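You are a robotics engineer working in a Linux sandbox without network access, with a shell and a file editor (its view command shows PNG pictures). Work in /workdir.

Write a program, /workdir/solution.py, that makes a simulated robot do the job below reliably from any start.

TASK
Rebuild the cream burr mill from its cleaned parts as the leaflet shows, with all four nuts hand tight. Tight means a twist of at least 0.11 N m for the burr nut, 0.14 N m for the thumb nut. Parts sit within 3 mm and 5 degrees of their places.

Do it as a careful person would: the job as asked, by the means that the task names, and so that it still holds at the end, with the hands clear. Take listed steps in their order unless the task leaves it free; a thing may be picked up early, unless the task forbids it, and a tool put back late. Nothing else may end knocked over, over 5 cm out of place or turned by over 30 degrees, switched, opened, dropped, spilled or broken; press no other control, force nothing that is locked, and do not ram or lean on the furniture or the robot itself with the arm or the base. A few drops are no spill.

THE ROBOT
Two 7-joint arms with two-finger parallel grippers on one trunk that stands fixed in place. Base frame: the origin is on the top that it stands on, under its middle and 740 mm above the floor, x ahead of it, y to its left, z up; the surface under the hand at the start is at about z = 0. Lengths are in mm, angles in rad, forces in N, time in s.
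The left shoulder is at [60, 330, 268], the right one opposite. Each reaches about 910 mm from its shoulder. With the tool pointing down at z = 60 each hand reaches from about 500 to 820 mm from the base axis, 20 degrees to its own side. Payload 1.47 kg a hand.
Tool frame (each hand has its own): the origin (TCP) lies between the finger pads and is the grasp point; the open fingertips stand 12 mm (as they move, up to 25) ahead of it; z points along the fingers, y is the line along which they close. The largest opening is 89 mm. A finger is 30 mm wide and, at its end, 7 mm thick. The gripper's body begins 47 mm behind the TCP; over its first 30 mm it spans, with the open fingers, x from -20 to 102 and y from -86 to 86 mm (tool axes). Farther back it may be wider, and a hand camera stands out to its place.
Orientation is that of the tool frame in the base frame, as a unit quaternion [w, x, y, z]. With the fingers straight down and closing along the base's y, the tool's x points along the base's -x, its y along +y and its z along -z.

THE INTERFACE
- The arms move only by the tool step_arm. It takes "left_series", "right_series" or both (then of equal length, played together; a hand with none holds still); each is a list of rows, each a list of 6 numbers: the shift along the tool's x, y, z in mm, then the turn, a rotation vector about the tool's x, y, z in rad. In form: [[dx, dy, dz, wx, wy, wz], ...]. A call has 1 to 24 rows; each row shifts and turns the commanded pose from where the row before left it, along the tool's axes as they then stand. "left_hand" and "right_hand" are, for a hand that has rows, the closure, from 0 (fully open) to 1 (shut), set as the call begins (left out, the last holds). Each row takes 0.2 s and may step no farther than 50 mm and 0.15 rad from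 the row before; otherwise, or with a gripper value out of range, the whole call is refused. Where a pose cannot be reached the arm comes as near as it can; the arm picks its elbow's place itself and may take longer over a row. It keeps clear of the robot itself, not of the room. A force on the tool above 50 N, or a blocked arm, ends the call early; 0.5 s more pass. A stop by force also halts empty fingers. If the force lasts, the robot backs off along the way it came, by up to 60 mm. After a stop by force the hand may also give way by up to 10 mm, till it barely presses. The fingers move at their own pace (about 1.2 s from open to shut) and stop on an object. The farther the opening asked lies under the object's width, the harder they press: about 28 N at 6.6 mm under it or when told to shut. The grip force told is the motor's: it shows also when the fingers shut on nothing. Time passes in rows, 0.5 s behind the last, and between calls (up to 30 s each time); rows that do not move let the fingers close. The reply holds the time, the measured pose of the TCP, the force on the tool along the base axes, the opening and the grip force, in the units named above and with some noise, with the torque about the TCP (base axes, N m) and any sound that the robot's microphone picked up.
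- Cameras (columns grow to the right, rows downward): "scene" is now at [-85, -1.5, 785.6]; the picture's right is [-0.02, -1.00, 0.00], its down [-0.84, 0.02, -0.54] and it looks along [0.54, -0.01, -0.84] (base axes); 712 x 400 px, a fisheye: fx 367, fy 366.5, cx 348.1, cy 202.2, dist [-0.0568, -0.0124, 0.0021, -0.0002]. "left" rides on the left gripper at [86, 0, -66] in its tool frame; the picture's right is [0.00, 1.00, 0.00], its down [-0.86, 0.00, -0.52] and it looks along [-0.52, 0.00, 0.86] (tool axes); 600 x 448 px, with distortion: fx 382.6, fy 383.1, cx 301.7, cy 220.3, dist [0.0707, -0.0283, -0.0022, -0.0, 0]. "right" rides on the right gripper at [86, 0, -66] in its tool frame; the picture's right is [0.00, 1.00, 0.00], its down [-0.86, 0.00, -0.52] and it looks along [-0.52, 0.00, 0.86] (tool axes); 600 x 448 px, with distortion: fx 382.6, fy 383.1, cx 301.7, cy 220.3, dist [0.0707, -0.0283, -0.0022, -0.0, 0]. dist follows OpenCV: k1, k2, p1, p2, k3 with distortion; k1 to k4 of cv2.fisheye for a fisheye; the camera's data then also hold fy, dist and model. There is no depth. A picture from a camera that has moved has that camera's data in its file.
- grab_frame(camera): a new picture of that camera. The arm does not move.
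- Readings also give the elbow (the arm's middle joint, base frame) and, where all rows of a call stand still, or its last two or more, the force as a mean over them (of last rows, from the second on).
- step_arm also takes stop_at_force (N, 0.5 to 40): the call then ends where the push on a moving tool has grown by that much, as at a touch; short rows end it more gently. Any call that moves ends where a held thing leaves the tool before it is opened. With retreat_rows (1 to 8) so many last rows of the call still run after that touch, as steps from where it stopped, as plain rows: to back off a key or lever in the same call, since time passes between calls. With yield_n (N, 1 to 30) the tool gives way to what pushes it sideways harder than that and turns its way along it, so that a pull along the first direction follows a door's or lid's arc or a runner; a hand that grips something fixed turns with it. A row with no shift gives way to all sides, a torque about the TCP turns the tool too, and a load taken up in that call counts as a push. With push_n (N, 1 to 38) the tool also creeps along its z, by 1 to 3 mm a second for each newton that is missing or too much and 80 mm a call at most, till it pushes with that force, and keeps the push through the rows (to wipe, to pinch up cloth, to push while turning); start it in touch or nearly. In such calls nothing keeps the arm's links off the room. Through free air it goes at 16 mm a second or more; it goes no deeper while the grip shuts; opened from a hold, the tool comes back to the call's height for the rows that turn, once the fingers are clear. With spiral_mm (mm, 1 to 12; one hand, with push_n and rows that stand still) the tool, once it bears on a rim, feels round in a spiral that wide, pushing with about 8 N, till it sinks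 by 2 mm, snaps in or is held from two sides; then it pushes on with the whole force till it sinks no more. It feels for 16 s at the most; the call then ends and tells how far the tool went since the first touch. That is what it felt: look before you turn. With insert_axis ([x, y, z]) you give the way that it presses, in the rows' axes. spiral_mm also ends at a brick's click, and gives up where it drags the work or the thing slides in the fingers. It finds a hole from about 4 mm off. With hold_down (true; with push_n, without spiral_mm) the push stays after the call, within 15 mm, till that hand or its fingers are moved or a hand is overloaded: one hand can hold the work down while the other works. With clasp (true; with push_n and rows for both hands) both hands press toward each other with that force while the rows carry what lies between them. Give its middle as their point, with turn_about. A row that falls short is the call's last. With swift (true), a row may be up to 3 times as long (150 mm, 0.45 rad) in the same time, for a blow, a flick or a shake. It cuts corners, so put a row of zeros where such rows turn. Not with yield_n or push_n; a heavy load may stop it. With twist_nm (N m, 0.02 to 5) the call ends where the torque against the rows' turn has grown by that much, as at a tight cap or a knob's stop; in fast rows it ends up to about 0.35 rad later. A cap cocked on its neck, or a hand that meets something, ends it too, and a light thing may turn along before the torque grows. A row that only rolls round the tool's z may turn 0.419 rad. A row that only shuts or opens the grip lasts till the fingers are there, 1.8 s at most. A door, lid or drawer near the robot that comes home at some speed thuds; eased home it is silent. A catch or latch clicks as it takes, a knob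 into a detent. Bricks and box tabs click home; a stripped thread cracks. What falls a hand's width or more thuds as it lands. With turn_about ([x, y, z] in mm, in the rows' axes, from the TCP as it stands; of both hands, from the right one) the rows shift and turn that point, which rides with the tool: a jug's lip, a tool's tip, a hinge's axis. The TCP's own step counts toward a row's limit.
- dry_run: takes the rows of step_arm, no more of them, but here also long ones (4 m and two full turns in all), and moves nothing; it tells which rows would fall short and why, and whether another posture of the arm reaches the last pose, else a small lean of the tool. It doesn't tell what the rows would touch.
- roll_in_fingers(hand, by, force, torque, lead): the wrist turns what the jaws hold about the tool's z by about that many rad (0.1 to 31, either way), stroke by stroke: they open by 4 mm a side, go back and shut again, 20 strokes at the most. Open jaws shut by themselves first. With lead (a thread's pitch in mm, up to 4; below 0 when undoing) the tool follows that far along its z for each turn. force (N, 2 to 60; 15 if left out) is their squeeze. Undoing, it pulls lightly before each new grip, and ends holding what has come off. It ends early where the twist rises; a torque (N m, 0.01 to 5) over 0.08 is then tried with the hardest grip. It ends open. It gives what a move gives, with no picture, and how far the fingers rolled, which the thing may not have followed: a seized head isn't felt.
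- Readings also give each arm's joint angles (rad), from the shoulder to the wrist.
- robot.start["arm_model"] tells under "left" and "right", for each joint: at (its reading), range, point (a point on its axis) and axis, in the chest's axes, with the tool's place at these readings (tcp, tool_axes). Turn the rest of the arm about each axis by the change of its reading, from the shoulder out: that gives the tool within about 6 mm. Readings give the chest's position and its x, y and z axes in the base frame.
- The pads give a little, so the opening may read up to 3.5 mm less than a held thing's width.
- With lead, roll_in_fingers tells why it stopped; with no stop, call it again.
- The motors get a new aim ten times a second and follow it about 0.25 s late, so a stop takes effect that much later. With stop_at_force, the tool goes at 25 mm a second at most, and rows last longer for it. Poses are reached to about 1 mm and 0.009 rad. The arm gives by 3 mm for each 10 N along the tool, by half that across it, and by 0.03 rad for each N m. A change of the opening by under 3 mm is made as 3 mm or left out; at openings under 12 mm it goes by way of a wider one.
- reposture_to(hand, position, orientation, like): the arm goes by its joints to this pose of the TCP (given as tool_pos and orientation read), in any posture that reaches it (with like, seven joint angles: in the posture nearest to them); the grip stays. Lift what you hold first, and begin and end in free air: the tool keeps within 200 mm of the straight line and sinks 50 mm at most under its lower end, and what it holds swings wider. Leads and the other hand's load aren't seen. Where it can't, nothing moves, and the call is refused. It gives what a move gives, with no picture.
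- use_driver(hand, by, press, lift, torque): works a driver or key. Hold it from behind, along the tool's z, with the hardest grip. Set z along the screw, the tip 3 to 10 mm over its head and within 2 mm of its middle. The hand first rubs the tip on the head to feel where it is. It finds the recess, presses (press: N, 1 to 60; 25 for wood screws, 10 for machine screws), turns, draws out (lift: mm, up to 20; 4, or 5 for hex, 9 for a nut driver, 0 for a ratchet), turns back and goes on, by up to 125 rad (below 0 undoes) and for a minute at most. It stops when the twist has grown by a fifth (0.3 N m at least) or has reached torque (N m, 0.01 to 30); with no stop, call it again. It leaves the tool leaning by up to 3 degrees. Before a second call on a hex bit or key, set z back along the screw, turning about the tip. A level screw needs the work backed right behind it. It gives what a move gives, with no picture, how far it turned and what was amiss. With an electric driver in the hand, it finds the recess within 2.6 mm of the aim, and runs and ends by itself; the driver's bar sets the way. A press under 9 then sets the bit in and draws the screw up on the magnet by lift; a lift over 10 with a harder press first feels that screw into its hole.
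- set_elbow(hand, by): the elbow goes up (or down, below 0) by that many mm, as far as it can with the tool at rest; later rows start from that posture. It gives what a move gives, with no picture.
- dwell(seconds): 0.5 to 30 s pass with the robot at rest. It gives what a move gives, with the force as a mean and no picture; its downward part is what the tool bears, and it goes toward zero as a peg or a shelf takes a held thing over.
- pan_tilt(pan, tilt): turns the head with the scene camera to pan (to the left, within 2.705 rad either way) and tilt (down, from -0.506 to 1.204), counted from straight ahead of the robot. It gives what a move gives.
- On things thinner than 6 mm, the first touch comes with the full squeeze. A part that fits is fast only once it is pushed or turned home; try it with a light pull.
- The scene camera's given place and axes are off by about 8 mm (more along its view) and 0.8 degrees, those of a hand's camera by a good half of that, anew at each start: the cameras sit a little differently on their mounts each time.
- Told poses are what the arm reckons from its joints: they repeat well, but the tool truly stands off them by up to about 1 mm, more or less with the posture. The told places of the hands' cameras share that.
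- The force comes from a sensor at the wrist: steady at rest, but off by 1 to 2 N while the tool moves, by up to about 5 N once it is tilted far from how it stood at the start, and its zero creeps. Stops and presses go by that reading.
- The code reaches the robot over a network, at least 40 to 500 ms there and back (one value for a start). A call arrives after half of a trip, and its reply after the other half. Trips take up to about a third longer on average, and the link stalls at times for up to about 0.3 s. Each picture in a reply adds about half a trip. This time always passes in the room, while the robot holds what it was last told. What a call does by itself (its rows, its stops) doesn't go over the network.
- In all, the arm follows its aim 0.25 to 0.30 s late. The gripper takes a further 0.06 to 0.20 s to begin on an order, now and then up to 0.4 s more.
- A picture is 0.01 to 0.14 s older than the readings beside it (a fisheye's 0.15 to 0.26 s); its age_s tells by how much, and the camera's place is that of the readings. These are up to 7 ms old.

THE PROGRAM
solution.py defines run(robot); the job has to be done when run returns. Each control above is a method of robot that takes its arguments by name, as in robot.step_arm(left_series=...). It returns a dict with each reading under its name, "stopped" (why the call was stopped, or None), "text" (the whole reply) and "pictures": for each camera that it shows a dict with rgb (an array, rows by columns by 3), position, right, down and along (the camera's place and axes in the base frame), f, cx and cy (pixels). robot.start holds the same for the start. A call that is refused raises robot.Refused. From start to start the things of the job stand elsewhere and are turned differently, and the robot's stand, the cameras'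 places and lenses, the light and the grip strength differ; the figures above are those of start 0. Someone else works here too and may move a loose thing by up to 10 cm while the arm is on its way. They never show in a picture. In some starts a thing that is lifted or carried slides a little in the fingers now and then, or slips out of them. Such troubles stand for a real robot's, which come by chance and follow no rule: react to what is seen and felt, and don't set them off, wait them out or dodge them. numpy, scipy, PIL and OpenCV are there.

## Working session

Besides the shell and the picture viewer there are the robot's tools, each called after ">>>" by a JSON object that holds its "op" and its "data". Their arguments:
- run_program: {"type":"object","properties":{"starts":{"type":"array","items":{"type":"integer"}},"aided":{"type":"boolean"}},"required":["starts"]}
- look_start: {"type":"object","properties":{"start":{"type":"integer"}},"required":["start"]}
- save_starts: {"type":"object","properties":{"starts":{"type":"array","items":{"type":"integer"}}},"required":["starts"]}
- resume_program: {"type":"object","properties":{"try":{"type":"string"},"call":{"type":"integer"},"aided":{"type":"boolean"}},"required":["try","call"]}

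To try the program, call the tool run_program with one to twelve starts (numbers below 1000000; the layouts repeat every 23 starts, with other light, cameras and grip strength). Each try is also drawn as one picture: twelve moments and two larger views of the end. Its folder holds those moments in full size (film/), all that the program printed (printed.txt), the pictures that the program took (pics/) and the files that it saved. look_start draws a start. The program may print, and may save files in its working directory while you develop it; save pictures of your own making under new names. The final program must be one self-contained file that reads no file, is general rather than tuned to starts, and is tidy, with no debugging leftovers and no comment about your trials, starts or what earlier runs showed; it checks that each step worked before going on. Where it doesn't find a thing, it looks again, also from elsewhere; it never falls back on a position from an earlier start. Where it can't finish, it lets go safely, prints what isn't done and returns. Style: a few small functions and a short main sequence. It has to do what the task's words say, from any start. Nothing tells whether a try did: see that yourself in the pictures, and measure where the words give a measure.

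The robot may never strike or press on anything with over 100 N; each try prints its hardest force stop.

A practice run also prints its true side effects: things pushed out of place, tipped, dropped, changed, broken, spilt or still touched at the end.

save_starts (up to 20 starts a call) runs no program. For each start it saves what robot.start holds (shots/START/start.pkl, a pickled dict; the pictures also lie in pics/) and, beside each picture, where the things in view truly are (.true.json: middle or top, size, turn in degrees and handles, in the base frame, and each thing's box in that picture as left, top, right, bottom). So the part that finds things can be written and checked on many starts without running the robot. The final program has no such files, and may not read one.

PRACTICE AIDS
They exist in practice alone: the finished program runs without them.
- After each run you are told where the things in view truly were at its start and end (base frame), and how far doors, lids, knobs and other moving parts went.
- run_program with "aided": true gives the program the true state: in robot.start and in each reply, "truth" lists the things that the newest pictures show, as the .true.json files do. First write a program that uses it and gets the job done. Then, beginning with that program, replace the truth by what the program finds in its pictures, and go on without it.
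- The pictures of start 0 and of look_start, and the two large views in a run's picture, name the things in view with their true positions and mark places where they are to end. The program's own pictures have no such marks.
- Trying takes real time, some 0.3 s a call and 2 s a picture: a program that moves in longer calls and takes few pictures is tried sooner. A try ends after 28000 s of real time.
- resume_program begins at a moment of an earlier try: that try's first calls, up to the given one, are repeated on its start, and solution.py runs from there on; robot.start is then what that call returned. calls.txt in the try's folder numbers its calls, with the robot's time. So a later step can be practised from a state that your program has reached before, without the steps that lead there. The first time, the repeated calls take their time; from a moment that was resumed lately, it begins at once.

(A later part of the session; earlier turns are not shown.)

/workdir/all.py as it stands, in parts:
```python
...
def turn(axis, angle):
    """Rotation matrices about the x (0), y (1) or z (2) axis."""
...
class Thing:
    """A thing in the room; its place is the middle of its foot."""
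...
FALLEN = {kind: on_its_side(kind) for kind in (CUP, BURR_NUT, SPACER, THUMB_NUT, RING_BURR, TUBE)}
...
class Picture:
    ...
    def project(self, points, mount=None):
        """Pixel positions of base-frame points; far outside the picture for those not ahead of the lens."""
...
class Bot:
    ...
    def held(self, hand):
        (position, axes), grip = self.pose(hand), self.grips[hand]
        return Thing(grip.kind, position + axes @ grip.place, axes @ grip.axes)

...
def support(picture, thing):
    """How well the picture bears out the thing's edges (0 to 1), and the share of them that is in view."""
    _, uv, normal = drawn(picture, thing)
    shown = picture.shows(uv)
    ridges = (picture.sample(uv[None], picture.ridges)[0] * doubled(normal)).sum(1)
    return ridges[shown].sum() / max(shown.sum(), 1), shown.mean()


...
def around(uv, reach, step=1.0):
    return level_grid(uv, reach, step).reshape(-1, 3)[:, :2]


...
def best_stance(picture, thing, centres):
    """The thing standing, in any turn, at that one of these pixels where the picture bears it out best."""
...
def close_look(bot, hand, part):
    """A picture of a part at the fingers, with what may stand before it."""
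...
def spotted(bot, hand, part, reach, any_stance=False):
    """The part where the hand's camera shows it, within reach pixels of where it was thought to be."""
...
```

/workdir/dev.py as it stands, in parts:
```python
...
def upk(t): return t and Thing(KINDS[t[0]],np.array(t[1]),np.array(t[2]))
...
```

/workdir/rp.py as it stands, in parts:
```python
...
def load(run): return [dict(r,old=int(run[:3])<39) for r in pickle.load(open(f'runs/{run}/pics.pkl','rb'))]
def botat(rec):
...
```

```bash
cd /workdir; cat src/l_main.py; cat dev.py; cat build.sh show.sh lg.sh; cat q11.py; cat rp.py
```

```text
# ---------------------------------------------------------------- the job

def calibrate(bot, hand, pictures):
    """Measures how a hand's camera sits, taking more pictures with it as long as its fingers don't show well."""
    cells = table_cells(bot.room)
    cells = cells[np.linalg.norm((cells - SHOULDER[hand])[:, :2], axis=1) < 500]
    for _ in range(4):
        own = [picture for picture in pictures if picture.hand == hand]
        if len(own) >= 4:
            with suppress(Trouble):
                bot.mount[hand][:] = mount_from_fingers(own)
                return
        pictures += photograph(bot, cells, hands=[hand])


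def missing(bot):
    """The parts that are still to be put on and that are not known to be anywhere."""
    at_hand = Counter(thing.kind.proper for thing in bot.loose + list(filter(None, bot.grips.values())))
    return Counter(step.kind for step in STEPS if step not in bot.done) - at_hand


def look_for_parts(bot, pictures):
    for thing in [bot.leaflet, bot.mill] + bot.mounted:
        hide(pictures, thing)
    bot.loose += find_parts(pictures, bot.room, missing(bot), bot.things, any_stance=bot.last_seen is not None)


def survey(bot, pictures):
    """Finds the mill and all parts anew from these pictures, and takes more from elsewhere while any is missing."""
    bot.leaflet = bot.leaflet or find_large(LEAFLET, pictures, bot.room)
    hide(pictures, bot.leaflet)
    bot.mill = find_large(MILL, pictures, bot.room, bot.mill)
    bot.call("pan_tilt", pan=float(np.arctan2(bot.mill.place[1], bot.mill.place[0] + 85)), tilt=0.9)
    for height in (430.0, 360.0, None):
        bot.loose = []
        look_for_parts(bot, pictures)
        bot.room.unknown = 45.0
        if not missing(bot) or not height:
            return
        pictures += photograph(bot, table_cells(bot.room), height)


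def recover(bot, kind, thorough):
    """Empties the hands and looks for what is missing: round where it was, then if need be all over the table."""
    places = [bot.last_seen] + [bot.pose(hand)[0] * (1, 1, 0) for hand in HANDS if bot.pose(hand)[0][2] < 400]
    for hand in HANDS:
        with suppress(Trouble):
            check_held(bot, hand)
            bot.at_seat = False
            put_aside(bot, hand)
    cells = table_cells(bot.room)
    if kind in missing(bot) and not bot.at_seat and bot.last_seen is not None:
        look_for_parts(bot, photograph(bot, cells[cdist(cells, places).min(1) < 140], 360.0))
    if thorough or not bot.at_seat and not any(part.kind.proper is kind for part in bot.loose):
        survey(bot, photograph(bot, cells))


def make_room(bot):
    """Shifts the mill a little if it stands so close to an arm's base that no hand gets at some of its seats."""
    goal = roomier_place(bot) if crowding(bot.mill) > 15 else bot.mill
    for _ in range(10):
        if apart(bot.mill, goal) < 8:
            return
        part = next((part for part in bot.loose if distance_from(goal, [part]) < 20), None)
        with attempt(bot, (part or bot.mill).kind.proper, thorough=False):
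            move_aside(bot, part) if part else shift_mill(bot, goal)


@contextmanager
def attempt(bot, kind, thorough):
    """If the work with this kind of part fails, makes things ready for another try."""
    try:
        yield
    except Trouble as trouble:
        print(f"{kind.name}: {trouble}; trying again")
        with suppress(Trouble):
            recover(bot, kind, thorough)


def carry_out(bot, step):
    """Takes a part of the step's kind to its seat, by way of a spot on the table if need be."""
    for hand in HANDS:
        if bot.grips[hand]:
            put_aside(bot, hand)
    if bot.at_seat:
        bot.at_seat = False
        return fit(bot, best_of(seat_reaches(bot, step)), step)
    for _ in range(4):
        part = min((p for p in bot.loose if p.kind.proper is step.kind), key=lambda p: apart(p, bot.mill), default=None)
        if not part:
            raise Trouble("it is not to be seen")
        if part.kind.fallen:
            stand_up(bot, part)
            continue
        pick, put = plan(bot, part, step)
        take(bot, part, pick)
        if put.thing.place[2] > 0:
            return fit(bot, put, step)
        set_down(bot, put)
    raise Trouble("no hand gets it to its seat")


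def assemble(bot):
    for step in STEPS[len(bot.done):]:
        bot.shunned = {hand: [] for hand in HANDS}
        for tries in range(1, 10):
            with attempt(bot, step.kind, thorough=tries % 4 == 0):
                carry_out(bot, step)
                break
        else:
            return


def run(robot):
    bot = Bot(robot)
    try:
        bot.room = Room(look_round(bot))
        pictures = photograph(bot, table_cells(bot.room))
        for hand in HANDS:
            calibrate(bot, hand, pictures)
        survey(bot, pictures)
        make_room(bot)
        assemble(bot)
    except Trouble as trouble:
        print(trouble)
    for hand in HANDS:
        with suppress(Trouble):
            put_aside(bot, hand)
        with suppress(Trouble):
            bot.park(hand)
    left = [step.kind.name for step in STEPS if step not in bot.done]
    print("Not done: " + ", ".join(left) if left else "The mill is rebuilt.")


# ======== development harness (not part of the final program)
import pickle,time,base64,traceback,zlib
np.set_printoptions(precision=1,suppress=True,linewidth=200)
DEV={'n':0,'pics':[],'states':{},'truth':[],'tag':'','t0':time.time()}
LOG=open('log.txt','w');EV=open('ev.txt','w')
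def ev(*a): print(DEV['n'],*a,file=EV,flush=True)
KINDS={k.name:k for k in (MILL,LEAFLET,CUP,CHUTE,SWEEPER,CONE,BURR_NUT,SPACER,CARRIER,THUMB_NUT,RING_BURR,TUBE,STOPPER)}
TNAME={'mill':'burr mill','stopper':'bean tube stopper'}
KINDS.update({k.name+'*':k for k in FALLEN.values()})
def pk(t): return t and (t.kind.name+'*'*bool(t.kind.fallen),t.place.tolist(),t.axes.tolist())
def upk(t): return t and Thing(KINDS[t[0]],np.array(t[1]),np.array(t[2]))
def state(b): return dict(room={k:np.array(v).tolist() for k,v in b.room.__dict__.items()} if b.room else None,mount={h:b.mount[h].tolist() for h in HANDS},grips={h:pk(b.grips[h]) for h in HANDS},leaflet=pk(b.leaflet),mill=pk(b.mill),loose=[pk(t) for t in b.loose],done=[STEPS.index(s) for s in b.done],n=DEV['n'],at_seat=b.at_seat,last_seen=None if b.last_seen is None else b.last_seen.tolist())
def restore(b,s):
    b.room=Room.__new__(Room);b.room.__dict__.update({k:np.array(v) for k,v in s['room'].items()})
    for h in HANDS: b.mount[h][:]=s['mount'][h];b.grips[h]=upk(s['grips'][h])
    b.leaflet,b.mill,b.loose,b.done=upk(s['leaflet']),upk(s['mill']),[upk(t) for t in s['loose']],[STEPS[i] for i in s['done']];DEV['n']=s['n'];b.at_seat=s.get('at_seat',False);b.last_seen=s.get('last_seen') and np.array(s['last_seen'])
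def err(t):
    c=[x for x in DEV['truth'] if x['name']==TNAME.get(t.kind.name,t.kind.name)]
    if not c: return '-'
    m=t.at((0,{'mill':-33.3,'burr carrier':9}.get(t.kind.name,0),0));x=min(c,key=lambda x:np.hypot(*(np.array(x['centre'])-m)[:2]))
    e=(m-x['centre'])[:2]
    return f"e({e[0]:.1f},{e[1]:.1f},{t.place[2]-x['foot_top_z'][0]:.1f})"+(f" y{np.degrees(wrap((t.yaw-np.radians(x['yaw']))*t.kind.alike)/t.kind.alike):.1f}" if t.kind.alike<24 else '')+(f" TILT{x['tilt']}" if x['tilt'] else '')
_call=Bot.call
def call(b,c,**a):
    try: r=_call(b,c,**a)
    except Refusal as e: ev('REFUSED',str(e)[:150]);raise
    if c!='dry_run': DEV['n']+=1
    if r.get('truth') is not None and c=='grab_frame': DEV['truth']=r['truth']
    h=a.get('hand') or a.get('camera') or ('left' if 'left_series' in a else 'right')
    args={k:(v if not k.endswith('series') else (len(v),np.round(np.sum(v,0),2).tolist())) for k,v in a.items() if k not in ('like','orientation','position','insert_axis')}
    extra=' | '.join(l for l in r['text'].split('\n') if not l.startswith(('left_','right_','chest','head','clock','taken')) and 'joints allow' not in l).replace('; the commanded pose is now the measured one','')
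    if h in HANDS and c!='grab_frame':
        p=b.pose(h)[0];l=(p-b.mill.place)@b.mill.axes if b.mill and np.hypot(*(p-b.mill.place)[:2])<130 else p
        print(DEV['n'],b.now['clock'],c,args,np.array(l),'F',np.array(b.now[h+'_ft_force']),'Tz',b.now[h+'_ft_torque'][2],'gap',b.gap(h),b.now[h+'_gripper_force'],'q',np.round(b.joints(h),2).tolist(),extra,file=LOG,flush=True)
    else: print(DEV['n'],c,args,extra,file=LOG,flush=True)
    if 'heard' in extra or 'left the tool' in extra or 'fall short' in extra or 'out of reach' in extra or r.get('stopped') and not ('stop_at_force' in a or 'twist_nm' in a or 'spiral_mm' in a): ev('!',c,extra[:140])
    if c=='grab_frame':
        d=dict(r['pictures'][a['camera']]);d['rgb']=cv2.imencode('.png',d['rgb'])[1].tobytes()
        DEV['pics'].append(dict(n=DEV['n'],tag=DEV['tag'],cam=a['camera'],data=d,now={k:v for k,v in b.now.items() if k not in('pictures','text')},state=state(b)))
    return r
Bot.call=call
def traced(name,before=None,after=None):
    f=globals()[name]
    def g(*a,**k):
        old=DEV['tag'];DEV['tag']=name;x=before(*a,**k) if before else None
        try: r=f(*a,**k)
        except Trouble as e: ev('  x',name,e);raise
        finally: DEV['tag']=old
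        if after: after(x,r,*a,**k)
        return r
    globals()[name]=g
_support=support
def support(p,t): DEV['pic']=p;return _support(p,t)
def sup(t): return '%.2f/%.2f'%_support(DEV['pic'],t)
def b_carry(b,step): DEV['states'][DEV['n']]=state(b);ev('STEP',STEPS.index(step),step.kind.name,f"t={b.now['clock']:.0f} real={time.time()-DEV['t0']:.0f}")
traced('carry_out',b_carry)
traced('take',lambda b,p,r:ev(' take',r.hand,f'pitch {r.hold.pitch} cost {r.cost:.1f}',p.place[:2]),lambda x,_,b,p,r:ev(' took',b.gap(r.hand),b.now[r.hand+'_gripper_force'],b.grips[r.hand].place-r.hold.grip(p.kind).place))
traced('spotted',None,lambda x,r,b,h,p,*a,**k:ev('  spot'+'*'*bool(r.kind.fallen),f'{apart(r,p):.1f}',err(r),sup(r),f"c{colour_match(DEV['pic'],r):.2f}"))
traced('check_grip',lambda b,h:b.held(h),lambda x,r,b,h:(support(r,b.held(h)),ev('  grip',b.held(h).place-x.place,f't{np.degrees(b.held(h).tilt):.0f}',err(b.held(h)),sup(b.held(h)))))
traced('locate',lambda b,*a:b.mill,lambda x,r,b,st,p:ev('  mill',b.mill.place-x.place,err(b.mill),sup(b.mill),'seat',r.place-st.seated(b.mill).place))
def inmill(b,h): return (b.held(h).place-b.mill.place)@b.mill.axes
traced('press_home',None,lambda x,r,b,h,s,p:ev('  pressed',round(b.pose(h)[0][2]-(s.seat[2]+s.press[1]+fingertip(s.press[0])),1),'F',np.array(b.now[h+'_ft_force'])))
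traced('lower',None,lambda x,r,b,h,z,*a:ev('  lower',inmill(b,h) if z>0 else r,'F',np.array(b.now[h+'_ft_force'])))
traced('screw_down',lambda b,h,s:DEV['n'],lambda x,r,b,h,s:ev('  screwed',DEV['n']-x,'calls Tz',b.now[h+'_ft_torque'][2]))
traced('survey',None,lambda x,r,b,p:ev('survey',len(p),'pics, missing',[k.name for k in missing(b).elements()]))
traced('calibrate',None,lambda x,r,b,h,p:ev('mount',h,b.mount[h][:3],b.mount[h][3:]*1000))
traced('check_seat',None,lambda x,r,b,h,p:(support(DEV['last'],r[0]),ev('  seat',p.kind.name[:5],r[0].place-p.place,f't{np.degrees(r[0].tilt):.0f}',sup(r[0]),sup(r[1]),'true',err(p))))
traced('shift_mill',None,lambda x,r,b,g:ev('shifted',b.mill.place-g.place,err(b.mill)))
traced('look_for_parts',lambda b,p:len(b.loose),lambda x,r,b,p:len(b.loose)-x<4 and ev('found',len(p),[(pk(t)[0],err(t)) for t in b.loose[x:]]))
_cl=close_look
def close_look(*a): DEV['last']=_cl(*a);return DEV['last']
traced('as_seated',None,lambda x,r,p,t:DEV['tag']=='press_home' and ev('   seen',r.place-t.place,f't{np.degrees(r.tilt):.0f}',err(r),sup(r)))
for name in ('take_again','stand_up','put_aside','move_aside','dip_in','sink','set_down','recover','fit','plan','photograph'): traced(name)
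RESUME=None
_run=run
def run(robot):
    try:
        if RESUME:
            b=Bot(robot);restore(b,RESUME);globals().get('resumed',assemble)(b)
        else: _run(robot)
    except Trouble as e: ev('gave up',e)
    except Exception: ev(traceback.format_exc());print(traceback.format_exc()[-600:])
    finally:
        ev('TRUTH',[(t['name'],t['foot_top_z'],t['tilt']) for t in DEV['truth']]);ev('END',f"real={time.time()-DEV['t0']:.0f} cpu={time.process_time():.0f}")
        pickle.dump(DEV['pics'],open('pics.pkl','wb'));pickle.dump(DEV['states'],open('states.pkl','wb'))
#!/bin/bash
cat src/[a-z]_*.py $@ > solution.py
python3 -m py_compile solution.py
#!/bin/bash
# show.sh RUN step nlines [grep -v pattern]
echo == $1 step $2; awk -v S="STEP $2 " 'index($0,S){c++} /STEP/&&!index($0,S)&&c{exit} c' runs/$1/ev.txt | grep -v "${4:-spot\|took}" | cut -c1-${W:-120} | head -$3
#!/bin/bash
# lg.sh RUN from to
awk -v a=$2 -v b=$3 '$1>=a && $1<=b' runs/$1/log.txt | grep -v grab_frame | sed "s/q \[[^]]*\]//; s/step_arm//; s/_series'//; s/'//g; s/the force on the tool changed by as much as was asked.*/touch/; s/stop_at_force/sf/" | cut -c1-${W:-200}
# spotted vs joint-fit reference
from bench import *
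import collections
th,dm,B,GG=pickle.load(open('/tmp/fit.pkl','rb'))
D=collections.defaultdict(list)
for s in (0,3,4,6,7,8,9,10,11,12):
    run=f'038_start{s}';P=load(run);seen=Counter()
    for i,r in enumerate(P[:-1]):
        h=r['cam']
        if r['tag']=='take' and all(x['tag']=='spotted' for x in P[i-3:i]) and P[i+1]['state']['grips'][h]:
            b,p=botat(r);b.grips[h]=upk(P[i+1]['state']['grips'][h]);t=b.held(h);t=Thing(t.kind,t.place*(1,1,0),turn(2,t.yaw));seen[t.kind]+=1
            c=[g for g in GG if g[0]==(run,h) and g[1]==t.kind.name and np.linalg.norm(g[2]-t.place)<8]
            if not c or seen[t.kind]>3: continue
            ref=Thing(t.kind,*min(c,key=lambda g:np.linalg.norm(g[2]-t.place))[2:]);row=[]
            for x,reach in zip(P[i-3:i],(25,25,6)):
                bb,pp=botat(x);t=spotted(bb,h,t,reach);e=(t.place-ref.place)@downward(np.arctan2(-b.pose(h)[1][0,1],b.pose(h)[1][1,1]));row+=[e[0],e[1],support(close_look(bb,h,t),t)[0]]
            tr=truth_of(P[i-1],t.kind,t.place)
            D[t.kind.name].append(row+[np.degrees(wrap((t.yaw-np.radians(tr['yaw']))*t.kind.alike)/t.kind.alike)*(t.kind.alike<24)])
np.set_printoptions(precision=2)
for k,v in D.items(): v=np.array(v);print(k,len(v),'\n mean',v.mean(0),'\n maxabs',np.abs(v).max(0),'min sup',v[:,2::3].min(0))
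from pv import *
import glob
KINDS={k.name:k for k in (MILL,LEAFLET,CUP,CHUTE,SWEEPER,CONE,BURR_NUT,SPACER,CARRIER,THUMB_NUT,RING_BURR,TUBE,STOPPER)}
KINDS.update({k.name+'*':k for k in FALLEN.values()})
def upk(t): return t and Thing(KINDS[t[0]],np.array(t[1]),np.array(t[2]))
class Rep:
    Refused=Exception
    def __init__(s,n): s.start=n
    def grab_frame(s,camera): return {'pictures':{camera:s.p}}
def load(run): return [dict(r,old=int(run[:3])<39) for r in pickle.load(open(f'runs/{run}/pics.pkl','rb'))]
def botat(rec):
    r=Rep(rec['now']);b=Bot(r);s=rec['state']
    if s['room']: b.room=Room.__new__(Room);b.room.__dict__.update({k:np.array(v) for k,v in s['room'].items()})
    for h in HANDS: b.mount[h][:]=s['mount'][h];b.grips[h]=upk(s['grips'][h])
    if rec.get('old'):
        for h in HANDS: b.mount[h][:3]+=np.array([-.7,0,1.])@CAM
    b.leaflet,b.mill,b.loose,b.done=upk(s['leaflet']),upk(s['mill']),[upk(t) for t in s['loose']],[STEPS[i] for i in s['done']]
    r.p=dict(rec['data']);r.p['rgb']=cv2.imdecode(np.frombuffer(r.p['rgb'],np.uint8),1)
    return b,b.look(rec['cam'])
def at(P,n): return botat(min(P,key=lambda r:abs(r['n']-n)))
def bgr(p): return p.rgb[...,::-1].copy()
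def overlay(p,things,scale=1.):
    im=cv2.resize(bgr(p),None,fx=scale,fy=scale,interpolation=cv2.INTER_CUBIC);im=(255*(im/255.)**.7).astype(np.uint8)
    for t in things:
        for u in (p.project(t.at(t.edges(p.camera()[0])[0]))+.5)*scale-.5:
            if np.abs(u).max()<5000: cv2.circle(im,(int(u[0]*8),int(u[1]*8)),6,(0,255,0),-1,cv2.LINE_AA,3)
    return im
```

```bash
cd /workdir; cat > q23.py <<'E'
# spotted(any_stance) on upright parts: no false "lying"?
from bench import *
import collections
D=collections.defaultdict(list)
for s in (0,3,4,6,7,8,9,10,11,12):
    run=f'038_start{s}';P=load(run);seen=Counter()
    for i,r in enumerate(P[:-1]):
        h=r['cam']
        if r['tag']=='take' and all(x['tag']=='spotted' for x in P[i-3:i]) and P[i+1]['state']['grips'][h]:
            b,p=botat(r);b.grips[h]=upk(P[i+1]['state']['grips'][h]);t=b.held(h);t=Thing(t.kind,t.place*(1,1,0),turn(2,t.yaw));seen[t.kind]+=1
            if t.kind not in FALLEN or seen[t.kind]>2: continue
            bb,pp=botat(P[i-3]);pic=close_look(bb,h,t);c=around(pic.project(t.middle),25)
            a=best_stance(pic,t,c);o=best_stance(pic,Thing(FALLEN[t.kind],t.place),c)
            D[t.kind.name].append((support(pic,a)[0],support(pic,o)[0]))
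np.set_printoptions(precision=2)
for k,v in D.items(): v=np.array(v);print(k,len(v),'up min',v[:,0].min().round(2),'lying max',v[:,1].max().round(2),'max ratio',(v[:,1]/v[:,0]).max().round(2))
E
time python3 q23.py; cat bench.py | head -30
```

```text
dosing cup 12 up min 0.46 lying max 0.3 max ratio 0.59
cone burr 10 up min 0.4 lying max 0.37 max ratio 0.85
burr nut 8 up min 0.56 lying max 0.54 max ratio 0.79
spacer 8 up min 0.44 lying max 0.52 max ratio 0.84
thumb nut 4 up min 0.37 lying max 0.19 max ratio 0.41
ring burr 2 up min 0.45 lying max 0.21 max ratio 0.35
bean tube 2 up min 0.45 lying max 0.31 max ratio 0.63
# held sequences from aided runs: (run, hand, kind, [records]) with true in-hand pose
from rp import *
import glob,os
TN={'stopper':'bean tube stopper','mill':'burr mill'}
def truth_of(rec,kind,near):
    c=[x for x in rec['now'].get('truth') or [] if x['name']==TN.get(kind.name,kind.name)]
    return min(c,key=lambda x:np.linalg.norm(np.array(x['centre'])-near)) if c else None
def sequences(run):
    P=load(run);out=[];cur={}
    for i,r in enumerate(P):
        h=r['cam']
        if h not in HANDS: continue
        if r['tag']=='take': cur[h]=[r];out.append(cur[h])
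        elif r['tag']=='check_grip' and h in cur and r['state']['grips'][h]: cur[h].append(r)
    return [s for s in out if len(s)>1]
def pose(rec,h):
    n=rec['now'];w,x,y,z=n[h+'_orientation'];return np.array(n[h+'_tool_pos']),Rotation.from_quat([x,y,z,w]).as_matrix()
if __name__=='__main__':
  for run in sorted(glob.glob('runs/'+sys.argv[1]+'_*')):
    run=os.path.basename(run)
    for s in sequences(run):
        h=s[0]['cam'];k=KINDS[s[1]['state']['grips'][h][0]];L=[]
        for r in s[:3]:
            p,a=pose(r,h);t=truth_of(r,k,p)
            if t: L.append((r['n'],(np.array(t['centre'])-p)@a,t['tilt'],r['now'][h+'_finger_gap']))
        if len(L)>1 and np.abs(L[1][1]-L[0][1]).max()>1.5 or len(L)>1 and L[1][2]>1: print(run,k.name,[(n,np.round(c-L[0][1],1).tolist(),t,g) for n,c,t,g in L])
    print(run,len(sequences(run)))
real	0m15.337s
user	0m14.699s
sys	0m1.152s
```

```bash
cd /workdir; ./build.sh dev.py
```

```text
(no output)
```

>>> {"op": "run_program", "data": {"starts": [13,14,15,16,17,18,19,20,21,22,1,5], "aided": true}}

```text
start 13: the program ran to its end; ended at 1263 s after 730 calls; force stops 0; side effects: none; picture: runs/040_start13/film.png
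truly, at the start (base frame, mm): burr mill middle [393.0, -231.0, 86.0], turned -91.0 degrees; dosing cup middle [192.0, -205.0, 26.0], turned -90.0 degrees; chute middle [88.0, -175.0, 17.0], turned -100.0 degrees; sweeper wheel middle [223.0, -54.0, 7.0], turned -70.0 degrees; cone burr middle [153.0, 204.0, 10.0], turned -3.0 degrees; burr carrier middle [340.0, -376.0, 8.0], turned 87.0 degrees; spacer middle [445.0, -124.0, 8.0], turned 70.0 degrees; spacer middle [451.0, -500.0, 8.0], turned 5.0 degrees; spacer middle [292.0, -636.0, 8.0], turned -122.0 degrees; bean tube middle [360.0, 80.0, 35.0], turned 63.0 degrees; bean tube stopper middle [394.0, 205.0, 15.0], turned 35.0 degrees; burr nut middle [318.0, -122.0, 9.0], turned 73.0 degrees; thumb nut middle [337.0, -518.0, 13.0], turned -37.0 degrees; thumb nut middle [351.0, -700.0, 13.0], turned -106.0 degrees; thumb nut middle [459.0, -372.0, 13.0], turned 70.0 degrees; leaflet middle [631.0, -555.0, 133.0], turned -80.0 degrees
truly, at the end (base frame, mm): burr mill middle [393.0, -231.0, 86.0], turned -91.0 degrees; dosing cup middle [332.0, -231.0, 40.0], turned 165.0 degrees; chute middle [346.0, -230.0, 92.0], turned -91.0 degrees; sweeper wheel middle [426.0, -232.0, 132.0], turned -71.0 degrees; burr carrier middle [421.0, -240.0, 149.0], turned 149.0 degrees; spacer middle [470.0, -232.0, 133.0], turned 22.0 degrees; bean tube middle [427.0, -232.0, 192.0], turned 17.0 degrees; bean tube stopper middle [427.0, -232.0, 234.0], turned -11.0 degrees; thumb nut middle [405.0, -193.0, 158.0], turned 20.0 degrees; thumb nut middle [404.0, -269.0, 158.0], turned -54.0 degrees; thumb nut middle [470.0, -232.0, 158.0], turned 170.0 degrees
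The mill is rebuilt.

start 14: the program ran to its end; ended at 596 s after 326 calls; force stops 0; side effects: none; picture: runs/040_start14/film.png
truly, at the start (base frame, mm): burr mill middle [454.0, -161.0, 86.0], turned -76.0 degrees; dosing cup middle [233.0, -149.0, 26.0], turned -47.0 degrees; chute middle [492.0, -36.0, 17.0], turned -103.0 degrees; sweeper wheel middle [268.0, 42.0, 7.0], turned 113.0 degrees; cone burr middle [326.0, 178.0, 10.0], turned -86.0 degrees; burr carrier middle [211.0, -287.0, 8.0], turned -75.0 degrees; spacer middle [541.0, -289.0, 8.0], turned -136.0 degrees; bean tube middle [214.0, -47.0, 35.0], turned -111.0 degrees; bean tube stopper middle [204.0, 136.0, 15.0], turned -107.0 degrees; burr nut middle [386.0, 25.0, 9.0], turned -129.0 degrees; thumb nut middle [395.0, -351.0, 13.0], turned -117.0 degrees; thumb nut middle [451.0, -306.0, 13.0], turned 11.0 degrees; thumb nut middle [435.0, -448.0, 13.0], turned -48.0 degrees; leaflet middle [638.0, -569.0, 133.0], turned -90.0 degrees
truly, at the end (base frame, mm): burr mill middle [453.0, -161.0, 86.0], turned -77.0 degrees; dosing cup middle [394.0, -175.0, 40.0], turned -129.0 degrees; chute middle [408.0, -172.0, 92.0], turned -77.0 degrees; sweeper wheel middle [486.0, -154.0, 132.0], turned 127.0 degrees; cone burr middle [324.0, 180.0, 14.0], turned -160.0 degrees; burr carrier middle [211.0, -287.0, 8.0], turned -75.0 degrees; ring burr middle [188.0, -402.0, 11.0], turned -113.0 degrees; spacer middle [167.0, -572.0, 8.0], turned 16.0 degrees; spacer middle [541.0, -289.0, 8.0], turned -136.0 degrees; spacer middle [298.0, -309.0, 8.0], turned -141.0 degrees; bean tube middle [214.0, -47.0, 35.0], turned -111.0 degrees; bean tube stopper middle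 [204.0, 136.0, 15.0], turned -107.0 degrees; burr nut middle [386.0, 25.0, 9.0], turned -129.0 degrees; thumb nut middle [395.0, -351.0, 13.0], turned -117.0 degrees; thumb nut middle [451.0, -306.0, 13.0], turned 11.0 degrees; thumb nut middle [435.0, -448.0, 13.0], turned -48.0 degrees
cone burr: it has slipped out of the fingers; trying again
cone burr: it stands otherwise than it seemed; trying again
cone burr: it stands otherwise than it seemed; trying again
cone burr: it stands otherwise than it seemed; trying again
cone burr: it stands otherwise than it seemed; trying again
cone burr: it stands otherwise than it seemed; trying again
cone burr: it stands otherwise than it seemed; trying again
cone burr: it stands otherwise than it seemed; trying again
cone burr: it stands otherwise than it seemed; trying again
Not done: cone burr, burr nut, spacer, spacer, spacer, burr carrier, thumb nut, thumb nut, thumb nut, ring burr, bean tube, stopper

start 15: the program ran to its end; ended at 799 s after 376 calls; force stops 0; side effects: none; picture: runs/040_start15/film.png
truly, at the start (base frame, mm): burr mill middle [315.0, -141.0, 86.0], turned -42.0 degrees; dosing cup middle [-52.0, 121.0, 26.0], turned -54.0 degrees; chute middle [88.0, -197.0, 17.0], turned -33.0 degrees; sweeper wheel middle [461.0, 9.0, 7.0], turned -43.0 degrees; cone burr middle [169.0, 71.0, 10.0], turned -35.0 degrees; burr carrier middle [492.0, -150.0, 8.0], turned -47.0 degrees; ring burr middle [226.0, -300.0, 11.0], turned 15.0 degrees; spacer middle [447.0, -304.0, 8.0], turned -62.0 degrees; spacer middle [485.0, -251.0, 8.0], turned -100.0 degrees; spacer middle [489.0, -348.0, 8.0], turned 47.0 degrees; bean tube middle [48.0, 139.0, 35.0], turned -61.0 degrees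; bean tube stopper middle [-29.0, -160.0, 15.0], turned 75.0 degrees; burr nut middle [105.0, -19.0, 9.0], turned -46.0 degrees; thumb nut middle [377.0, -267.0, 13.0], turned -177.0 degrees; thumb nut middle [534.0, -270.0, 13.0], turned -14.0 degrees; thumb nut middle [356.0, -377.0, 13.0], turned -70.0 degrees
truly, at the end (base frame, mm): burr mill middle [315.0, -141.0, 86.0], turned -42.0 degrees; dosing cup middle [273.0, -187.0, 40.0], turned 128.0 degrees; chute middle [288.0, 103.0, 14.0], turned -8.0 degrees; sweeper wheel middle [461.0, 9.0, 7.0], turned -43.0 degrees; cone burr middle [169.0, 71.0, 10.0], turned -35.0 degrees; burr carrier middle [492.0, -150.0, 8.0], turned -47.0 degrees; ring burr middle [226.0, -300.0, 11.0], turned 15.0 degrees; bean tube middle [48.0, 139.0, 35.0], turned -61.0 degrees; bean tube stopper middle [-29.0, -160.0, 15.0], turned 75.0 degrees; burr nut middle [105.0, -19.0, 9.0], turned -46.0 degrees; thumb nut middle [377.0, -267.0, 13.0], turned -177.0 degrees; thumb nut middle [356.0, -377.0, 13.0], turned -70.0 degrees
chute: it is not between the fingers; trying again
chute: the arm did not keep to its way (stopped in row 3 (left hand): the held thing left the tool; the commanded pose is now the measured one); trying again
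chute: the hand met something; trying again
chute: the hand met something; trying again
chute: it stands otherwise than it seemed; trying again
chute: it stands otherwise than it seemed; trying again
chute: it stands otherwise than it seemed; trying again
chute: it stands otherwise than it seemed; trying again
chute: it stands otherwise than it seemed; trying again
Not done: chute, sweeper wheel, cone burr, burr nut, spacer, spacer, spacer, burr carrier, thumb nut, thumb nut, thumb nut, ring burr, bean tube, stopper

start 16: the program ran to its end; ended at 1543 s after 793 calls; force stops 0; side effects: none; picture: runs/040_start16/film.png
truly, at the start (base frame, mm): burr mill middle [416.0, 114.0, 86.0], turned -146.0 degrees; dosing cup middle [241.0, 166.0, 26.0], turned 97.0 degrees; chute middle [550.0, 425.0, 17.0], turned -104.0 degrees; sweeper wheel middle [118.0, 226.0, 7.0], turned -70.0 degrees; cone burr middle [216.0, 256.0, 10.0], turned 102.0 degrees; burr carrier middle [404.0, -314.0, 8.0], turned -114.0 degrees; ring burr middle [252.0, 63.0, 11.0], turned -54.0 degrees; spacer middle [481.0, -187.0, 8.0], turned -140.0 degrees; bean tube stopper middle [293.0, 349.0, 15.0], turned -166.0 degrees; burr nut middle [416.0, 455.0, 9.0], turned 112.0 degrees; thumb nut middle [417.0, -86.0, 13.0], turned 8.0 degrees; thumb nut middle [118.0, -141.0, 13.0], turned 165.0 degrees; thumb nut middle [244.0, -222.0, 13.0], turned -153.0 degrees; leaflet middle [649.0, -213.0, 133.0], turned -91.0 degrees
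truly, at the end (base frame, mm): burr mill middle [417.0, 114.0, 86.0], turned -146.0 degrees; dosing cup middle [382.0, 164.0, 40.0], turned 151.0 degrees; chute middle [390.0, 152.0, 92.0], turned -146.0 degrees; burr carrier middle [439.0, 96.0, 149.0], turned -26.0 degrees; spacer middle [454.0, 126.0, 133.0], turned 165.0 degrees; bean tube middle [436.0, 86.0, 192.0], turned 105.0 degrees; bean tube stopper middle [436.0, 86.0, 234.0], turned 152.0 degrees; thumb nut middle [459.0, 50.0, 158.0], turned 21.0 degrees; thumb nut middle [391.0, 84.0, 158.0], turned -165.0 degrees; thumb nut middle [454.0, 126.0, 158.0], turned -110.0 degrees
The mill is rebuilt.

start 17: the program ran to its end; ended at 1249 s after 734 calls; force stops 0; side effects: none; picture: runs/040_start17/film.png
truly, at the start (base frame, mm): burr mill middle [400.0, 148.0, 86.0], turned -76.0 degrees; dosing cup middle [337.0, 586.0, 26.0], turned 54.0 degrees; chute middle [227.0, 200.0, 17.0], turned -145.0 degrees; sweeper wheel middle [402.0, 11.0, 7.0], turned -32.0 degrees; cone burr middle [409.0, 442.0, 10.0], turned -62.0 degrees; burr carrier middle [206.0, 22.0, 8.0], turned 94.0 degrees; ring burr middle [337.0, -216.0, 11.0], turned -88.0 degrees; spacer middle [411.0, -272.0, 8.0], turned 18.0 degrees; bean tube middle [391.0, 347.0, 35.0], turned 165.0 degrees; bean tube stopper middle [291.0, 350.0, 15.0], turned -87.0 degrees; burr nut middle [158.0, 184.0, 9.0], turned 10.0 degrees; thumb nut middle [221.0, -186.0, 13.0], turned -117.0 degrees; thumb nut middle [84.0, -133.0, 13.0], turned -172.0 degrees; thumb nut middle [399.0, -176.0, 13.0], turned 153.0 degrees; leaflet middle [638.0, -196.0, 133.0], turned -85.0 degrees
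truly, at the end (base frame, mm): burr mill middle [400.0, 149.0, 86.0], turned -77.0 degrees; dosing cup middle [340.0, 136.0, 40.0], turned -153.0 degrees; chute middle [354.0, 139.0, 92.0], turned -77.0 degrees; burr carrier middle [425.0, 164.0, 149.0], turned 43.0 degrees; spacer middle [402.0, 189.0, 133.0], turned 43.0 degrees; spacer middle [419.0, 114.0, 133.0], turned -137.0 degrees; bean tube middle [432.0, 156.0, 192.0], turned 132.0 degrees; bean tube stopper middle [432.0, 156.0, 234.0], turned -120.0 degrees; thumb nut middle [402.0, 189.0, 158.0], turned -63.0 degrees; thumb nut middle [419.0, 114.0, 158.0], turned -112.0 degrees; thumb nut middle [475.0, 166.0, 158.0], turned -168.0 degrees
The mill is rebuilt.

start 18: the program ran to its end; ended at 1440 s after 840 calls; force stops 0; side effects: none; picture: runs/040_start18/film.png
truly, at the start (base frame, mm): burr mill middle [303.0, -32.0, 86.0], turned 50.0 degrees; dosing cup middle [153.0, -49.0, 26.0], turned 130.0 degrees; chute middle [125.0, -139.0, 17.0], turned 54.0 degrees; sweeper wheel middle [438.0, -228.0, 7.0], turned -110.0 degrees; cone burr middle [26.0, 227.0, 10.0], turned 76.0 degrees; burr carrier middle [203.0, -285.0, 8.0], turned -119.0 degrees; ring burr middle [516.0, -355.0, 11.0], turned -118.0 degrees; spacer middle [433.0, -482.0, 8.0], turned 93.0 degrees; bean tube middle [135.0, 56.0, 35.0], turned 137.0 degrees; bean tube stopper middle [101.0, 192.0, 15.0], turned 39.0 degrees; burr nut middle [43.0, -176.0, 9.0], turned 93.0 degrees; thumb nut middle [545.0, -514.0, 13.0], turned -10.0 degrees; thumb nut middle [319.0, -412.0, 13.0], turned -167.0 degrees; thumb nut middle [307.0, -243.0, 13.0], turned -39.0 degrees; leaflet middle [695.0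, -145.0, 133.0], turned -48.0 degrees
truly, at the end (base frame, mm): burr mill middle [302.0, -32.0, 86.0], turned 50.0 degrees; dosing cup middle [350.0, -72.0, 40.0], turned -150.0 degrees; chute middle [339.0, -61.0, 92.0], turned 50.0 degrees; sweeper wheel middle [278.0, -11.0, 132.0], turned -104.0 degrees; cone burr middle [277.0, -11.0, 149.0], turned 155.0 degrees; burr carrier middle [275.0, -21.0, 149.0], turned 170.0 degrees; spacer middle [270.0, -55.0, 133.0], turned -76.0 degrees; spacer middle [243.0, 17.0, 133.0], turned -32.0 degrees; bean tube middle [277.0, -10.0, 192.0], turned 112.0 degrees; bean tube stopper middle [278.0, -10.0, 234.0], turned -61.0 degrees; burr nut middle [277.0, -11.0, 168.0], turned -91.0 degrees; thumb nut middle [270.0, -54.0, 158.0], turned -105.0 degrees; thumb nut middle [243.0, 17.0, 158.0], turned -36.0 degrees
chute: it is not where it was; trying again
The mill is rebuilt.

start 19: the program ran to its end; ended at 1333 s after 760 calls; force stops 0; side effects: none; picture: runs/040_start19/film.png
truly, at the start (base frame, mm): burr mill middle [421.0, 147.0, 86.0], turned 105.0 degrees; dosing cup middle [167.0, 232.0, 26.0], turned 0.0 degrees; chute middle [340.0, 382.0, 17.0], turned -111.0 degrees; sweeper wheel middle [513.0, 309.0, 7.0], turned -146.0 degrees; cone burr middle [273.0, 385.0, 10.0], turned -92.0 degrees; burr carrier middle [339.0, -85.0, 8.0], turned -93.0 degrees; ring burr middle [313.0, -302.0, 11.0], turned 95.0 degrees; bean tube middle [256.0, 515.0, 35.0], turned -80.0 degrees; burr nut middle [440.0, 259.0, 9.0], turned 169.0 degrees; thumb nut middle [251.0, -175.0, 13.0], turned -130.0 degrees; thumb nut middle [230.0, -20.0, 13.0], turned 179.0 degrees; thumb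 nut middle [438.0, -235.0, 13.0], turned -54.0 degrees; leaflet middle [589.0, -167.0, 133.0], turned -92.0 degrees
truly, at the end (base frame, mm): burr mill middle [421.0, 148.0, 86.0], turned 105.0 degrees; dosing cup middle [479.0, 163.0, 40.0], turned 43.0 degrees; chute middle [466.0, 159.0, 92.0], turned 105.0 degrees; burr carrier middle [392.0, 149.0, 149.0], turned -15.0 degrees; spacer middle [401.0, 182.0, 133.0], turned -149.0 degrees; bean tube middle [390.0, 139.0, 192.0], turned -156.0 degrees; bean tube stopper middle [390.0, 139.0, 234.0], turned 16.0 degrees; thumb nut middle [420.0, 108.0, 158.0], turned -106.0 degrees; thumb nut middle [346.0, 128.0, 158.0], turned -157.0 degrees; thumb nut middle [401.0, 182.0, 158.0], turned 120.0 degrees
dosing cup: it is not where it was; trying again
The mill is rebuilt.

start 20: the program ran to its end; ended at 1566 s after 801 calls; force stops 0; side effects: none; picture: runs/040_start20/film.png
truly, at the start (base frame, mm): burr mill middle [378.0, 95.0, 86.0], turned -83.0 degrees; dosing cup middle [410.0, 274.0, 26.0], turned -128.0 degrees; chute middle [305.0, 339.0, 17.0], turned -131.0 degrees; sweeper wheel middle [308.0, 258.0, 7.0], turned 171.0 degrees; cone burr middle [327.0, 499.0, 10.0], turned 166.0 degrees; burr carrier middle [144.0, -16.0, 8.0], turned 91.0 degrees; ring burr middle [422.0, -224.0, 11.0], turned 5.0 degrees; spacer middle [391.0, -123.0, 8.0], turned -6.0 degrees; bean tube middle [118.0, 239.0, 35.0], turned -99.0 degrees; bean tube stopper middle [212.0, 457.0, 15.0], turned -121.0 degrees; burr nut middle [518.0, 366.0, 9.0], turned 63.0 degrees; thumb nut middle [157.0, -283.0, 13.0], turned 27.0 degrees; thumb nut middle [221.0, -162.0, 13.0],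 turned 63.0 degrees; thumb nut middle [254.0, -236.0, 13.0], turned -174.0 degrees; leaflet middle [636.0, -197.0, 133.0], turned -86.0 degrees
truly, at the end (base frame, mm): burr mill middle [378.0, 95.0, 86.0], turned -83.0 degrees; dosing cup middle [317.0, 88.0, 40.0], turned -4.0 degrees; chute middle [332.0, 90.0, 92.0], turned -83.0 degrees; burr carrier middle [407.0, 90.0, 149.0], turned 157.0 degrees; spacer middle [393.0, 59.0, 133.0], turned -137.0 degrees; spacer middle [454.0, 104.0, 133.0], turned 124.0 degrees; bean tube middle [411.0, 98.0, 192.0], turned -75.0 degrees; bean tube stopper middle [412.0, 98.0, 234.0], turned 170.0 degrees; thumb nut middle [393.0, 59.0, 158.0], turned 64.0 degrees; thumb nut middle [454.0, 104.0, 158.0], turned 30.0 degrees; thumb nut middle [384.0, 134.0, 158.0], turned -133.0 degrees
The mill is rebuilt.

start 21: the program ran to its end; ended at 1483 s after 734 calls; force stops 0; side effects: none; picture: runs/040_start21/film.png
truly, at the start (base frame, mm): burr mill middle [493.0, 145.0, 86.0], turned -25.0 degrees; dosing cup middle [371.0, 308.0, 26.0], turned 80.0 degrees; chute middle [155.0, 74.0, 17.0], turned 40.0 degrees; sweeper wheel middle [556.0, 323.0, 7.0], turned -140.0 degrees; cone burr middle [240.0, 156.0, 10.0], turned 82.0 degrees; burr carrier middle [264.0, -81.0, 8.0], turned -136.0 degrees; ring burr middle [327.0, -211.0, 11.0], turned 155.0 degrees; spacer middle [290.0, 253.0, 8.0], turned -179.0 degrees; spacer middle [407.0, -331.0, 8.0], turned -7.0 degrees; bean tube middle [279.0, 365.0, 35.0], turned 135.0 degrees; bean tube stopper middle [297.0, 463.0, 15.0], turned -24.0 degrees; burr nut middle [261.0, 45.0, 9.0], turned -87.0 degrees; thumb nut middle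 [150.0, -75.0, 13.0], turned -158.0 degrees; thumb nut middle [479.0, -236.0, 13.0], turned 72.0 degrees; thumb nut middle [442.0, -180.0, 13.0], turned 69.0 degrees; leaflet middle [621.0, -235.0, 133.0], turned -93.0 degrees
truly, at the end (base frame, mm): burr mill middle [493.0, 146.0, 86.0], turned -26.0 degrees; dosing cup middle [465.0, 91.0, 40.0], turned -34.0 degrees; chute middle [473.0, 104.0, 92.0], turned -26.0 degrees; burr carrier middle [512.0, 168.0, 149.0], turned -145.0 degrees; spacer middle [463.0, 173.0, 133.0], turned -86.0 degrees; spacer middle [526.0, 216.0, 133.0], turned -93.0 degrees; bean tube middle [508.0, 176.0, 192.0], turned 124.0 degrees; bean tube stopper middle [508.0, 176.0, 234.0], turned -80.0 degrees; thumb nut middle [532.0, 139.0, 158.0], turned -116.0 degrees; thumb nut middle [463.0, 172.0, 158.0], turned -77.0 degrees; thumb nut middle [526.0, 215.0, 158.0], turned 118.0 degrees
The mill is rebuilt.

start 22: the program ran to its end; ended at 2055 s after 951 calls; force stops 0; side effects: none; picture: runs/040_start22/film.png
truly, at the start (base frame, mm): burr mill middle [187.0, -201.0, 86.0], turned 90.0 degrees; dosing cup middle [278.0, 230.0, 26.0], turned 83.0 degrees; chute middle [183.0, 124.0, 17.0], turned -14.0 degrees; sweeper wheel middle [363.0, -92.0, 7.0], turned 64.0 degrees; cone burr middle [474.0, 34.0, 10.0], turned -64.0 degrees; burr carrier middle [182.0, -48.0, 8.0], turned -132.0 degrees; ring burr middle [340.0, -196.0, 11.0], turned 140.0 degrees; spacer middle [379.0, -407.0, 8.0], turned -113.0 degrees; bean tube middle [439.0, 458.0, 35.0], turned 38.0 degrees; bean tube stopper middle [540.0, 147.0, 15.0], turned -54.0 degrees; burr nut middle [365.0, 7.0, 9.0], turned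 85.0 degrees; thumb nut middle [410.0, -288.0, 13.0], turned -106.0 degrees; thumb nut middle [351.0, -334.0, 13.0], turned -140.0 degrees; leaflet middle [616.0, -366.0, 133.0], turned -91.0 degrees
truly, at the end (base frame, mm): burr mill middle [187.0, -201.0, 86.0], turned 90.0 degrees; dosing cup middle [248.0, -201.0, 40.0], turned 10.0 degrees; chute middle [218.0, 108.0, 23.0], turned -41.0 degrees; sweeper wheel middle [363.0, -92.0, 7.0], turned 64.0 degrees; cone burr middle [474.0, 34.0, 10.0], turned -64.0 degrees; burr carrier middle [182.0, -48.0, 8.0], turned -132.0 degrees; ring burr middle [340.0, -196.0, 11.0], turned 140.0 degrees; spacer middle [304.0, 138.0, 8.0], turned -178.0 degrees; spacer middle [273.0, -358.0, 8.0], turned 70.0 degrees; bean tube middle [439.0, 458.0, 35.0], turned 38.0 degrees; bean tube stopper middle [540.0, 147.0, 15.0], turned -54.0 degrees; burr nut middle [365.0, 7.0, 9.0], turned 85.0 degrees; thumb nut middle [215.0, -395.0, 13.0], turned 104.0 degrees; thumb nut middle [410.0, -288.0, 13.0], turned -106.0 degrees; thumb nut middle [351.0, -334.0, 13.0], turned -140.0 degrees
chute: the arm did not keep to its way (stopped in row 5 (right hand): the held thing left the tool; the commanded pose is now the measured one); trying again
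chute: it is not to be seen; trying again
chute: it stands otherwise than it seemed; trying again
chute: it stands otherwise than it seemed; trying again
chute: it is not to be seen; trying again
chute: it is not to be seen; trying again
chute: it stands otherwise than it seemed; trying again
chute: it stands otherwise than it seemed; trying again
chute: it is not to be seen; trying again
Not done: chute, sweeper wheel, cone burr, burr nut, spacer, spacer, spacer, burr carrier, thumb nut, thumb nut, thumb nut, ring burr, bean tube, stopper

start 1: the program ran to its end; ended at 1704 s after 986 calls; force stops 0; side effects: none; picture: runs/040_start1/film.png
truly, at the start (base frame, mm): burr mill middle [296.0, -222.0, 86.0], turned -45.0 degrees; dosing cup middle [97.0, -52.0, 26.0], turned -30.0 degrees; chute middle [51.0, -231.0, 17.0], turned 117.0 degrees; sweeper wheel middle [278.0, -88.0, 7.0], turned 43.0 degrees; cone burr middle [-90.0, -185.0, 10.0], turned -77.0 degrees; burr carrier middle [539.0, -358.0, 8.0], turned 46.0 degrees; ring burr middle [477.0, -543.0, 11.0], turned 63.0 degrees; spacer middle [458.0, -204.0, 8.0], turned -22.0 degrees; bean tube middle [131.0, 57.0, 35.0], turned 40.0 degrees; bean tube stopper middle [77.0, 141.0, 15.0], turned -172.0 degrees; burr nut middle [370.0, 23.0, 9.0], turned 113.0 degrees; thumb nut middle [376.0, -562.0, 13.0], turned -106.0 degrees; thumb nut middle [392.0, -323.0, 13.0], turned -153.0 degrees; thumb nut middle [488.0, -172.0, 13.0], turned 123.0 degrees
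truly, at the end (base frame, mm): burr mill middle [296.0, -222.0, 86.0], turned -44.0 degrees; dosing cup middle [254.0, -265.0, 40.0], turned -119.0 degrees; chute middle [264.0, -256.0, 92.0], turned -44.0 degrees; sweeper wheel middle [319.0, -199.0, 132.0], turned 45.0 degrees; cone burr middle [319.0, -199.0, 149.0], turned -30.0 degrees; burr carrier middle [309.0, -196.0, 149.0], turned 76.0 degrees; spacer middle [331.0, -241.0, 133.0], turned -64.0 degrees; spacer middle [350.0, -166.0, 133.0], turned -22.0 degrees; spacer middle [276.0, -188.0, 133.0], turned -14.0 degrees; bean tube middle [319.0, -198.0, 192.0], turned 146.0 degrees; bean tube stopper middle [319.0, -198.0, 234.0], turned 143.0 degrees; burr nut middle [319.0, -198.0, 168.0], turned 102.0 degrees; thumb nut middle [350.0, -167.0, 158.0], turned -113.0 degrees; thumb nut middle [276.0, -187.0, 158.0], turned 135.0 degrees
cone burr: no free way for the arm; trying again
cone burr: no free way for the arm; trying again
spacer: it is not to be seen; trying again
The mill is rebuilt.

start 5: the program did not end by itself; ended at 287 s after 149 calls; force stops 0; side effects: none; picture: runs/040_start5/film.png
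truly, at the start (base frame, mm): burr mill middle [216.0, 250.0, 86.0], turned -142.0 degrees; dosing cup middle [121.0, 89.0, 26.0], turned 56.0 degrees; chute middle [237.0, 44.0, 17.0], turned -88.0 degrees; sweeper wheel middle [355.0, 157.0, 7.0], turned 8.0 degrees; cone burr middle [-131.0, 2.0, 10.0], turned -132.0 degrees; burr carrier middle [370.0, 479.0, 8.0], turned -67.0 degrees; ring burr middle [444.0, 392.0, 11.0], turned -179.0 degrees; spacer middle [398.0, 330.0, 8.0], turned 139.0 degrees; spacer middle [666.0, 410.0, 8.0], turned -33.0 degrees; spacer middle [601.0, 567.0, 8.0], turned -113.0 degrees; bean tube middle [-44.0, 241.0, 35.0], turned -9.0 degrees; bean tube stopper middle [122.0, -178.0, 15.0], turned 67.0 degrees; burr nut middle [44.0, 97.0, 9.0], turned 38.0 degrees; thumb nut middle [575.0, 425.0, 13.0], turned 81.0 degrees; thumb nut middle [551.0, 375.0, 13.0], turned -158.0 degrees; thumb nut middle [274.0, 365.0, 13.0], turned 72.0 degrees
truly, at the end (base frame, mm): burr mill middle [216.0, 250.0, 86.0], turned -142.0 degrees; dosing cup middle [121.0, 89.0, 26.0], turned 56.0 degrees; chute middle [237.0, 44.0, 17.0], turned -88.0 degrees; sweeper wheel middle [415.0, 96.0, 7.0], turned 9.0 degrees; cone burr middle [-131.0, 2.0, 10.0], turned -132.0 degrees; burr carrier middle [370.0, 479.0, 8.0], turned -67.0 degrees; ring burr middle [444.0, 392.0, 11.0], turned -179.0 degrees; bean tube middle [-44.0, 241.0, 35.0], turned -9.0 degrees; bean tube stopper middle [122.0, -178.0, 15.0], turned 67.0 degrees; burr nut middle [44.0, 97.0, 9.0], turned 38.0 degrees; thumb nut middle [274.0, 365.0, 13.0], turned 72.0 degrees
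```

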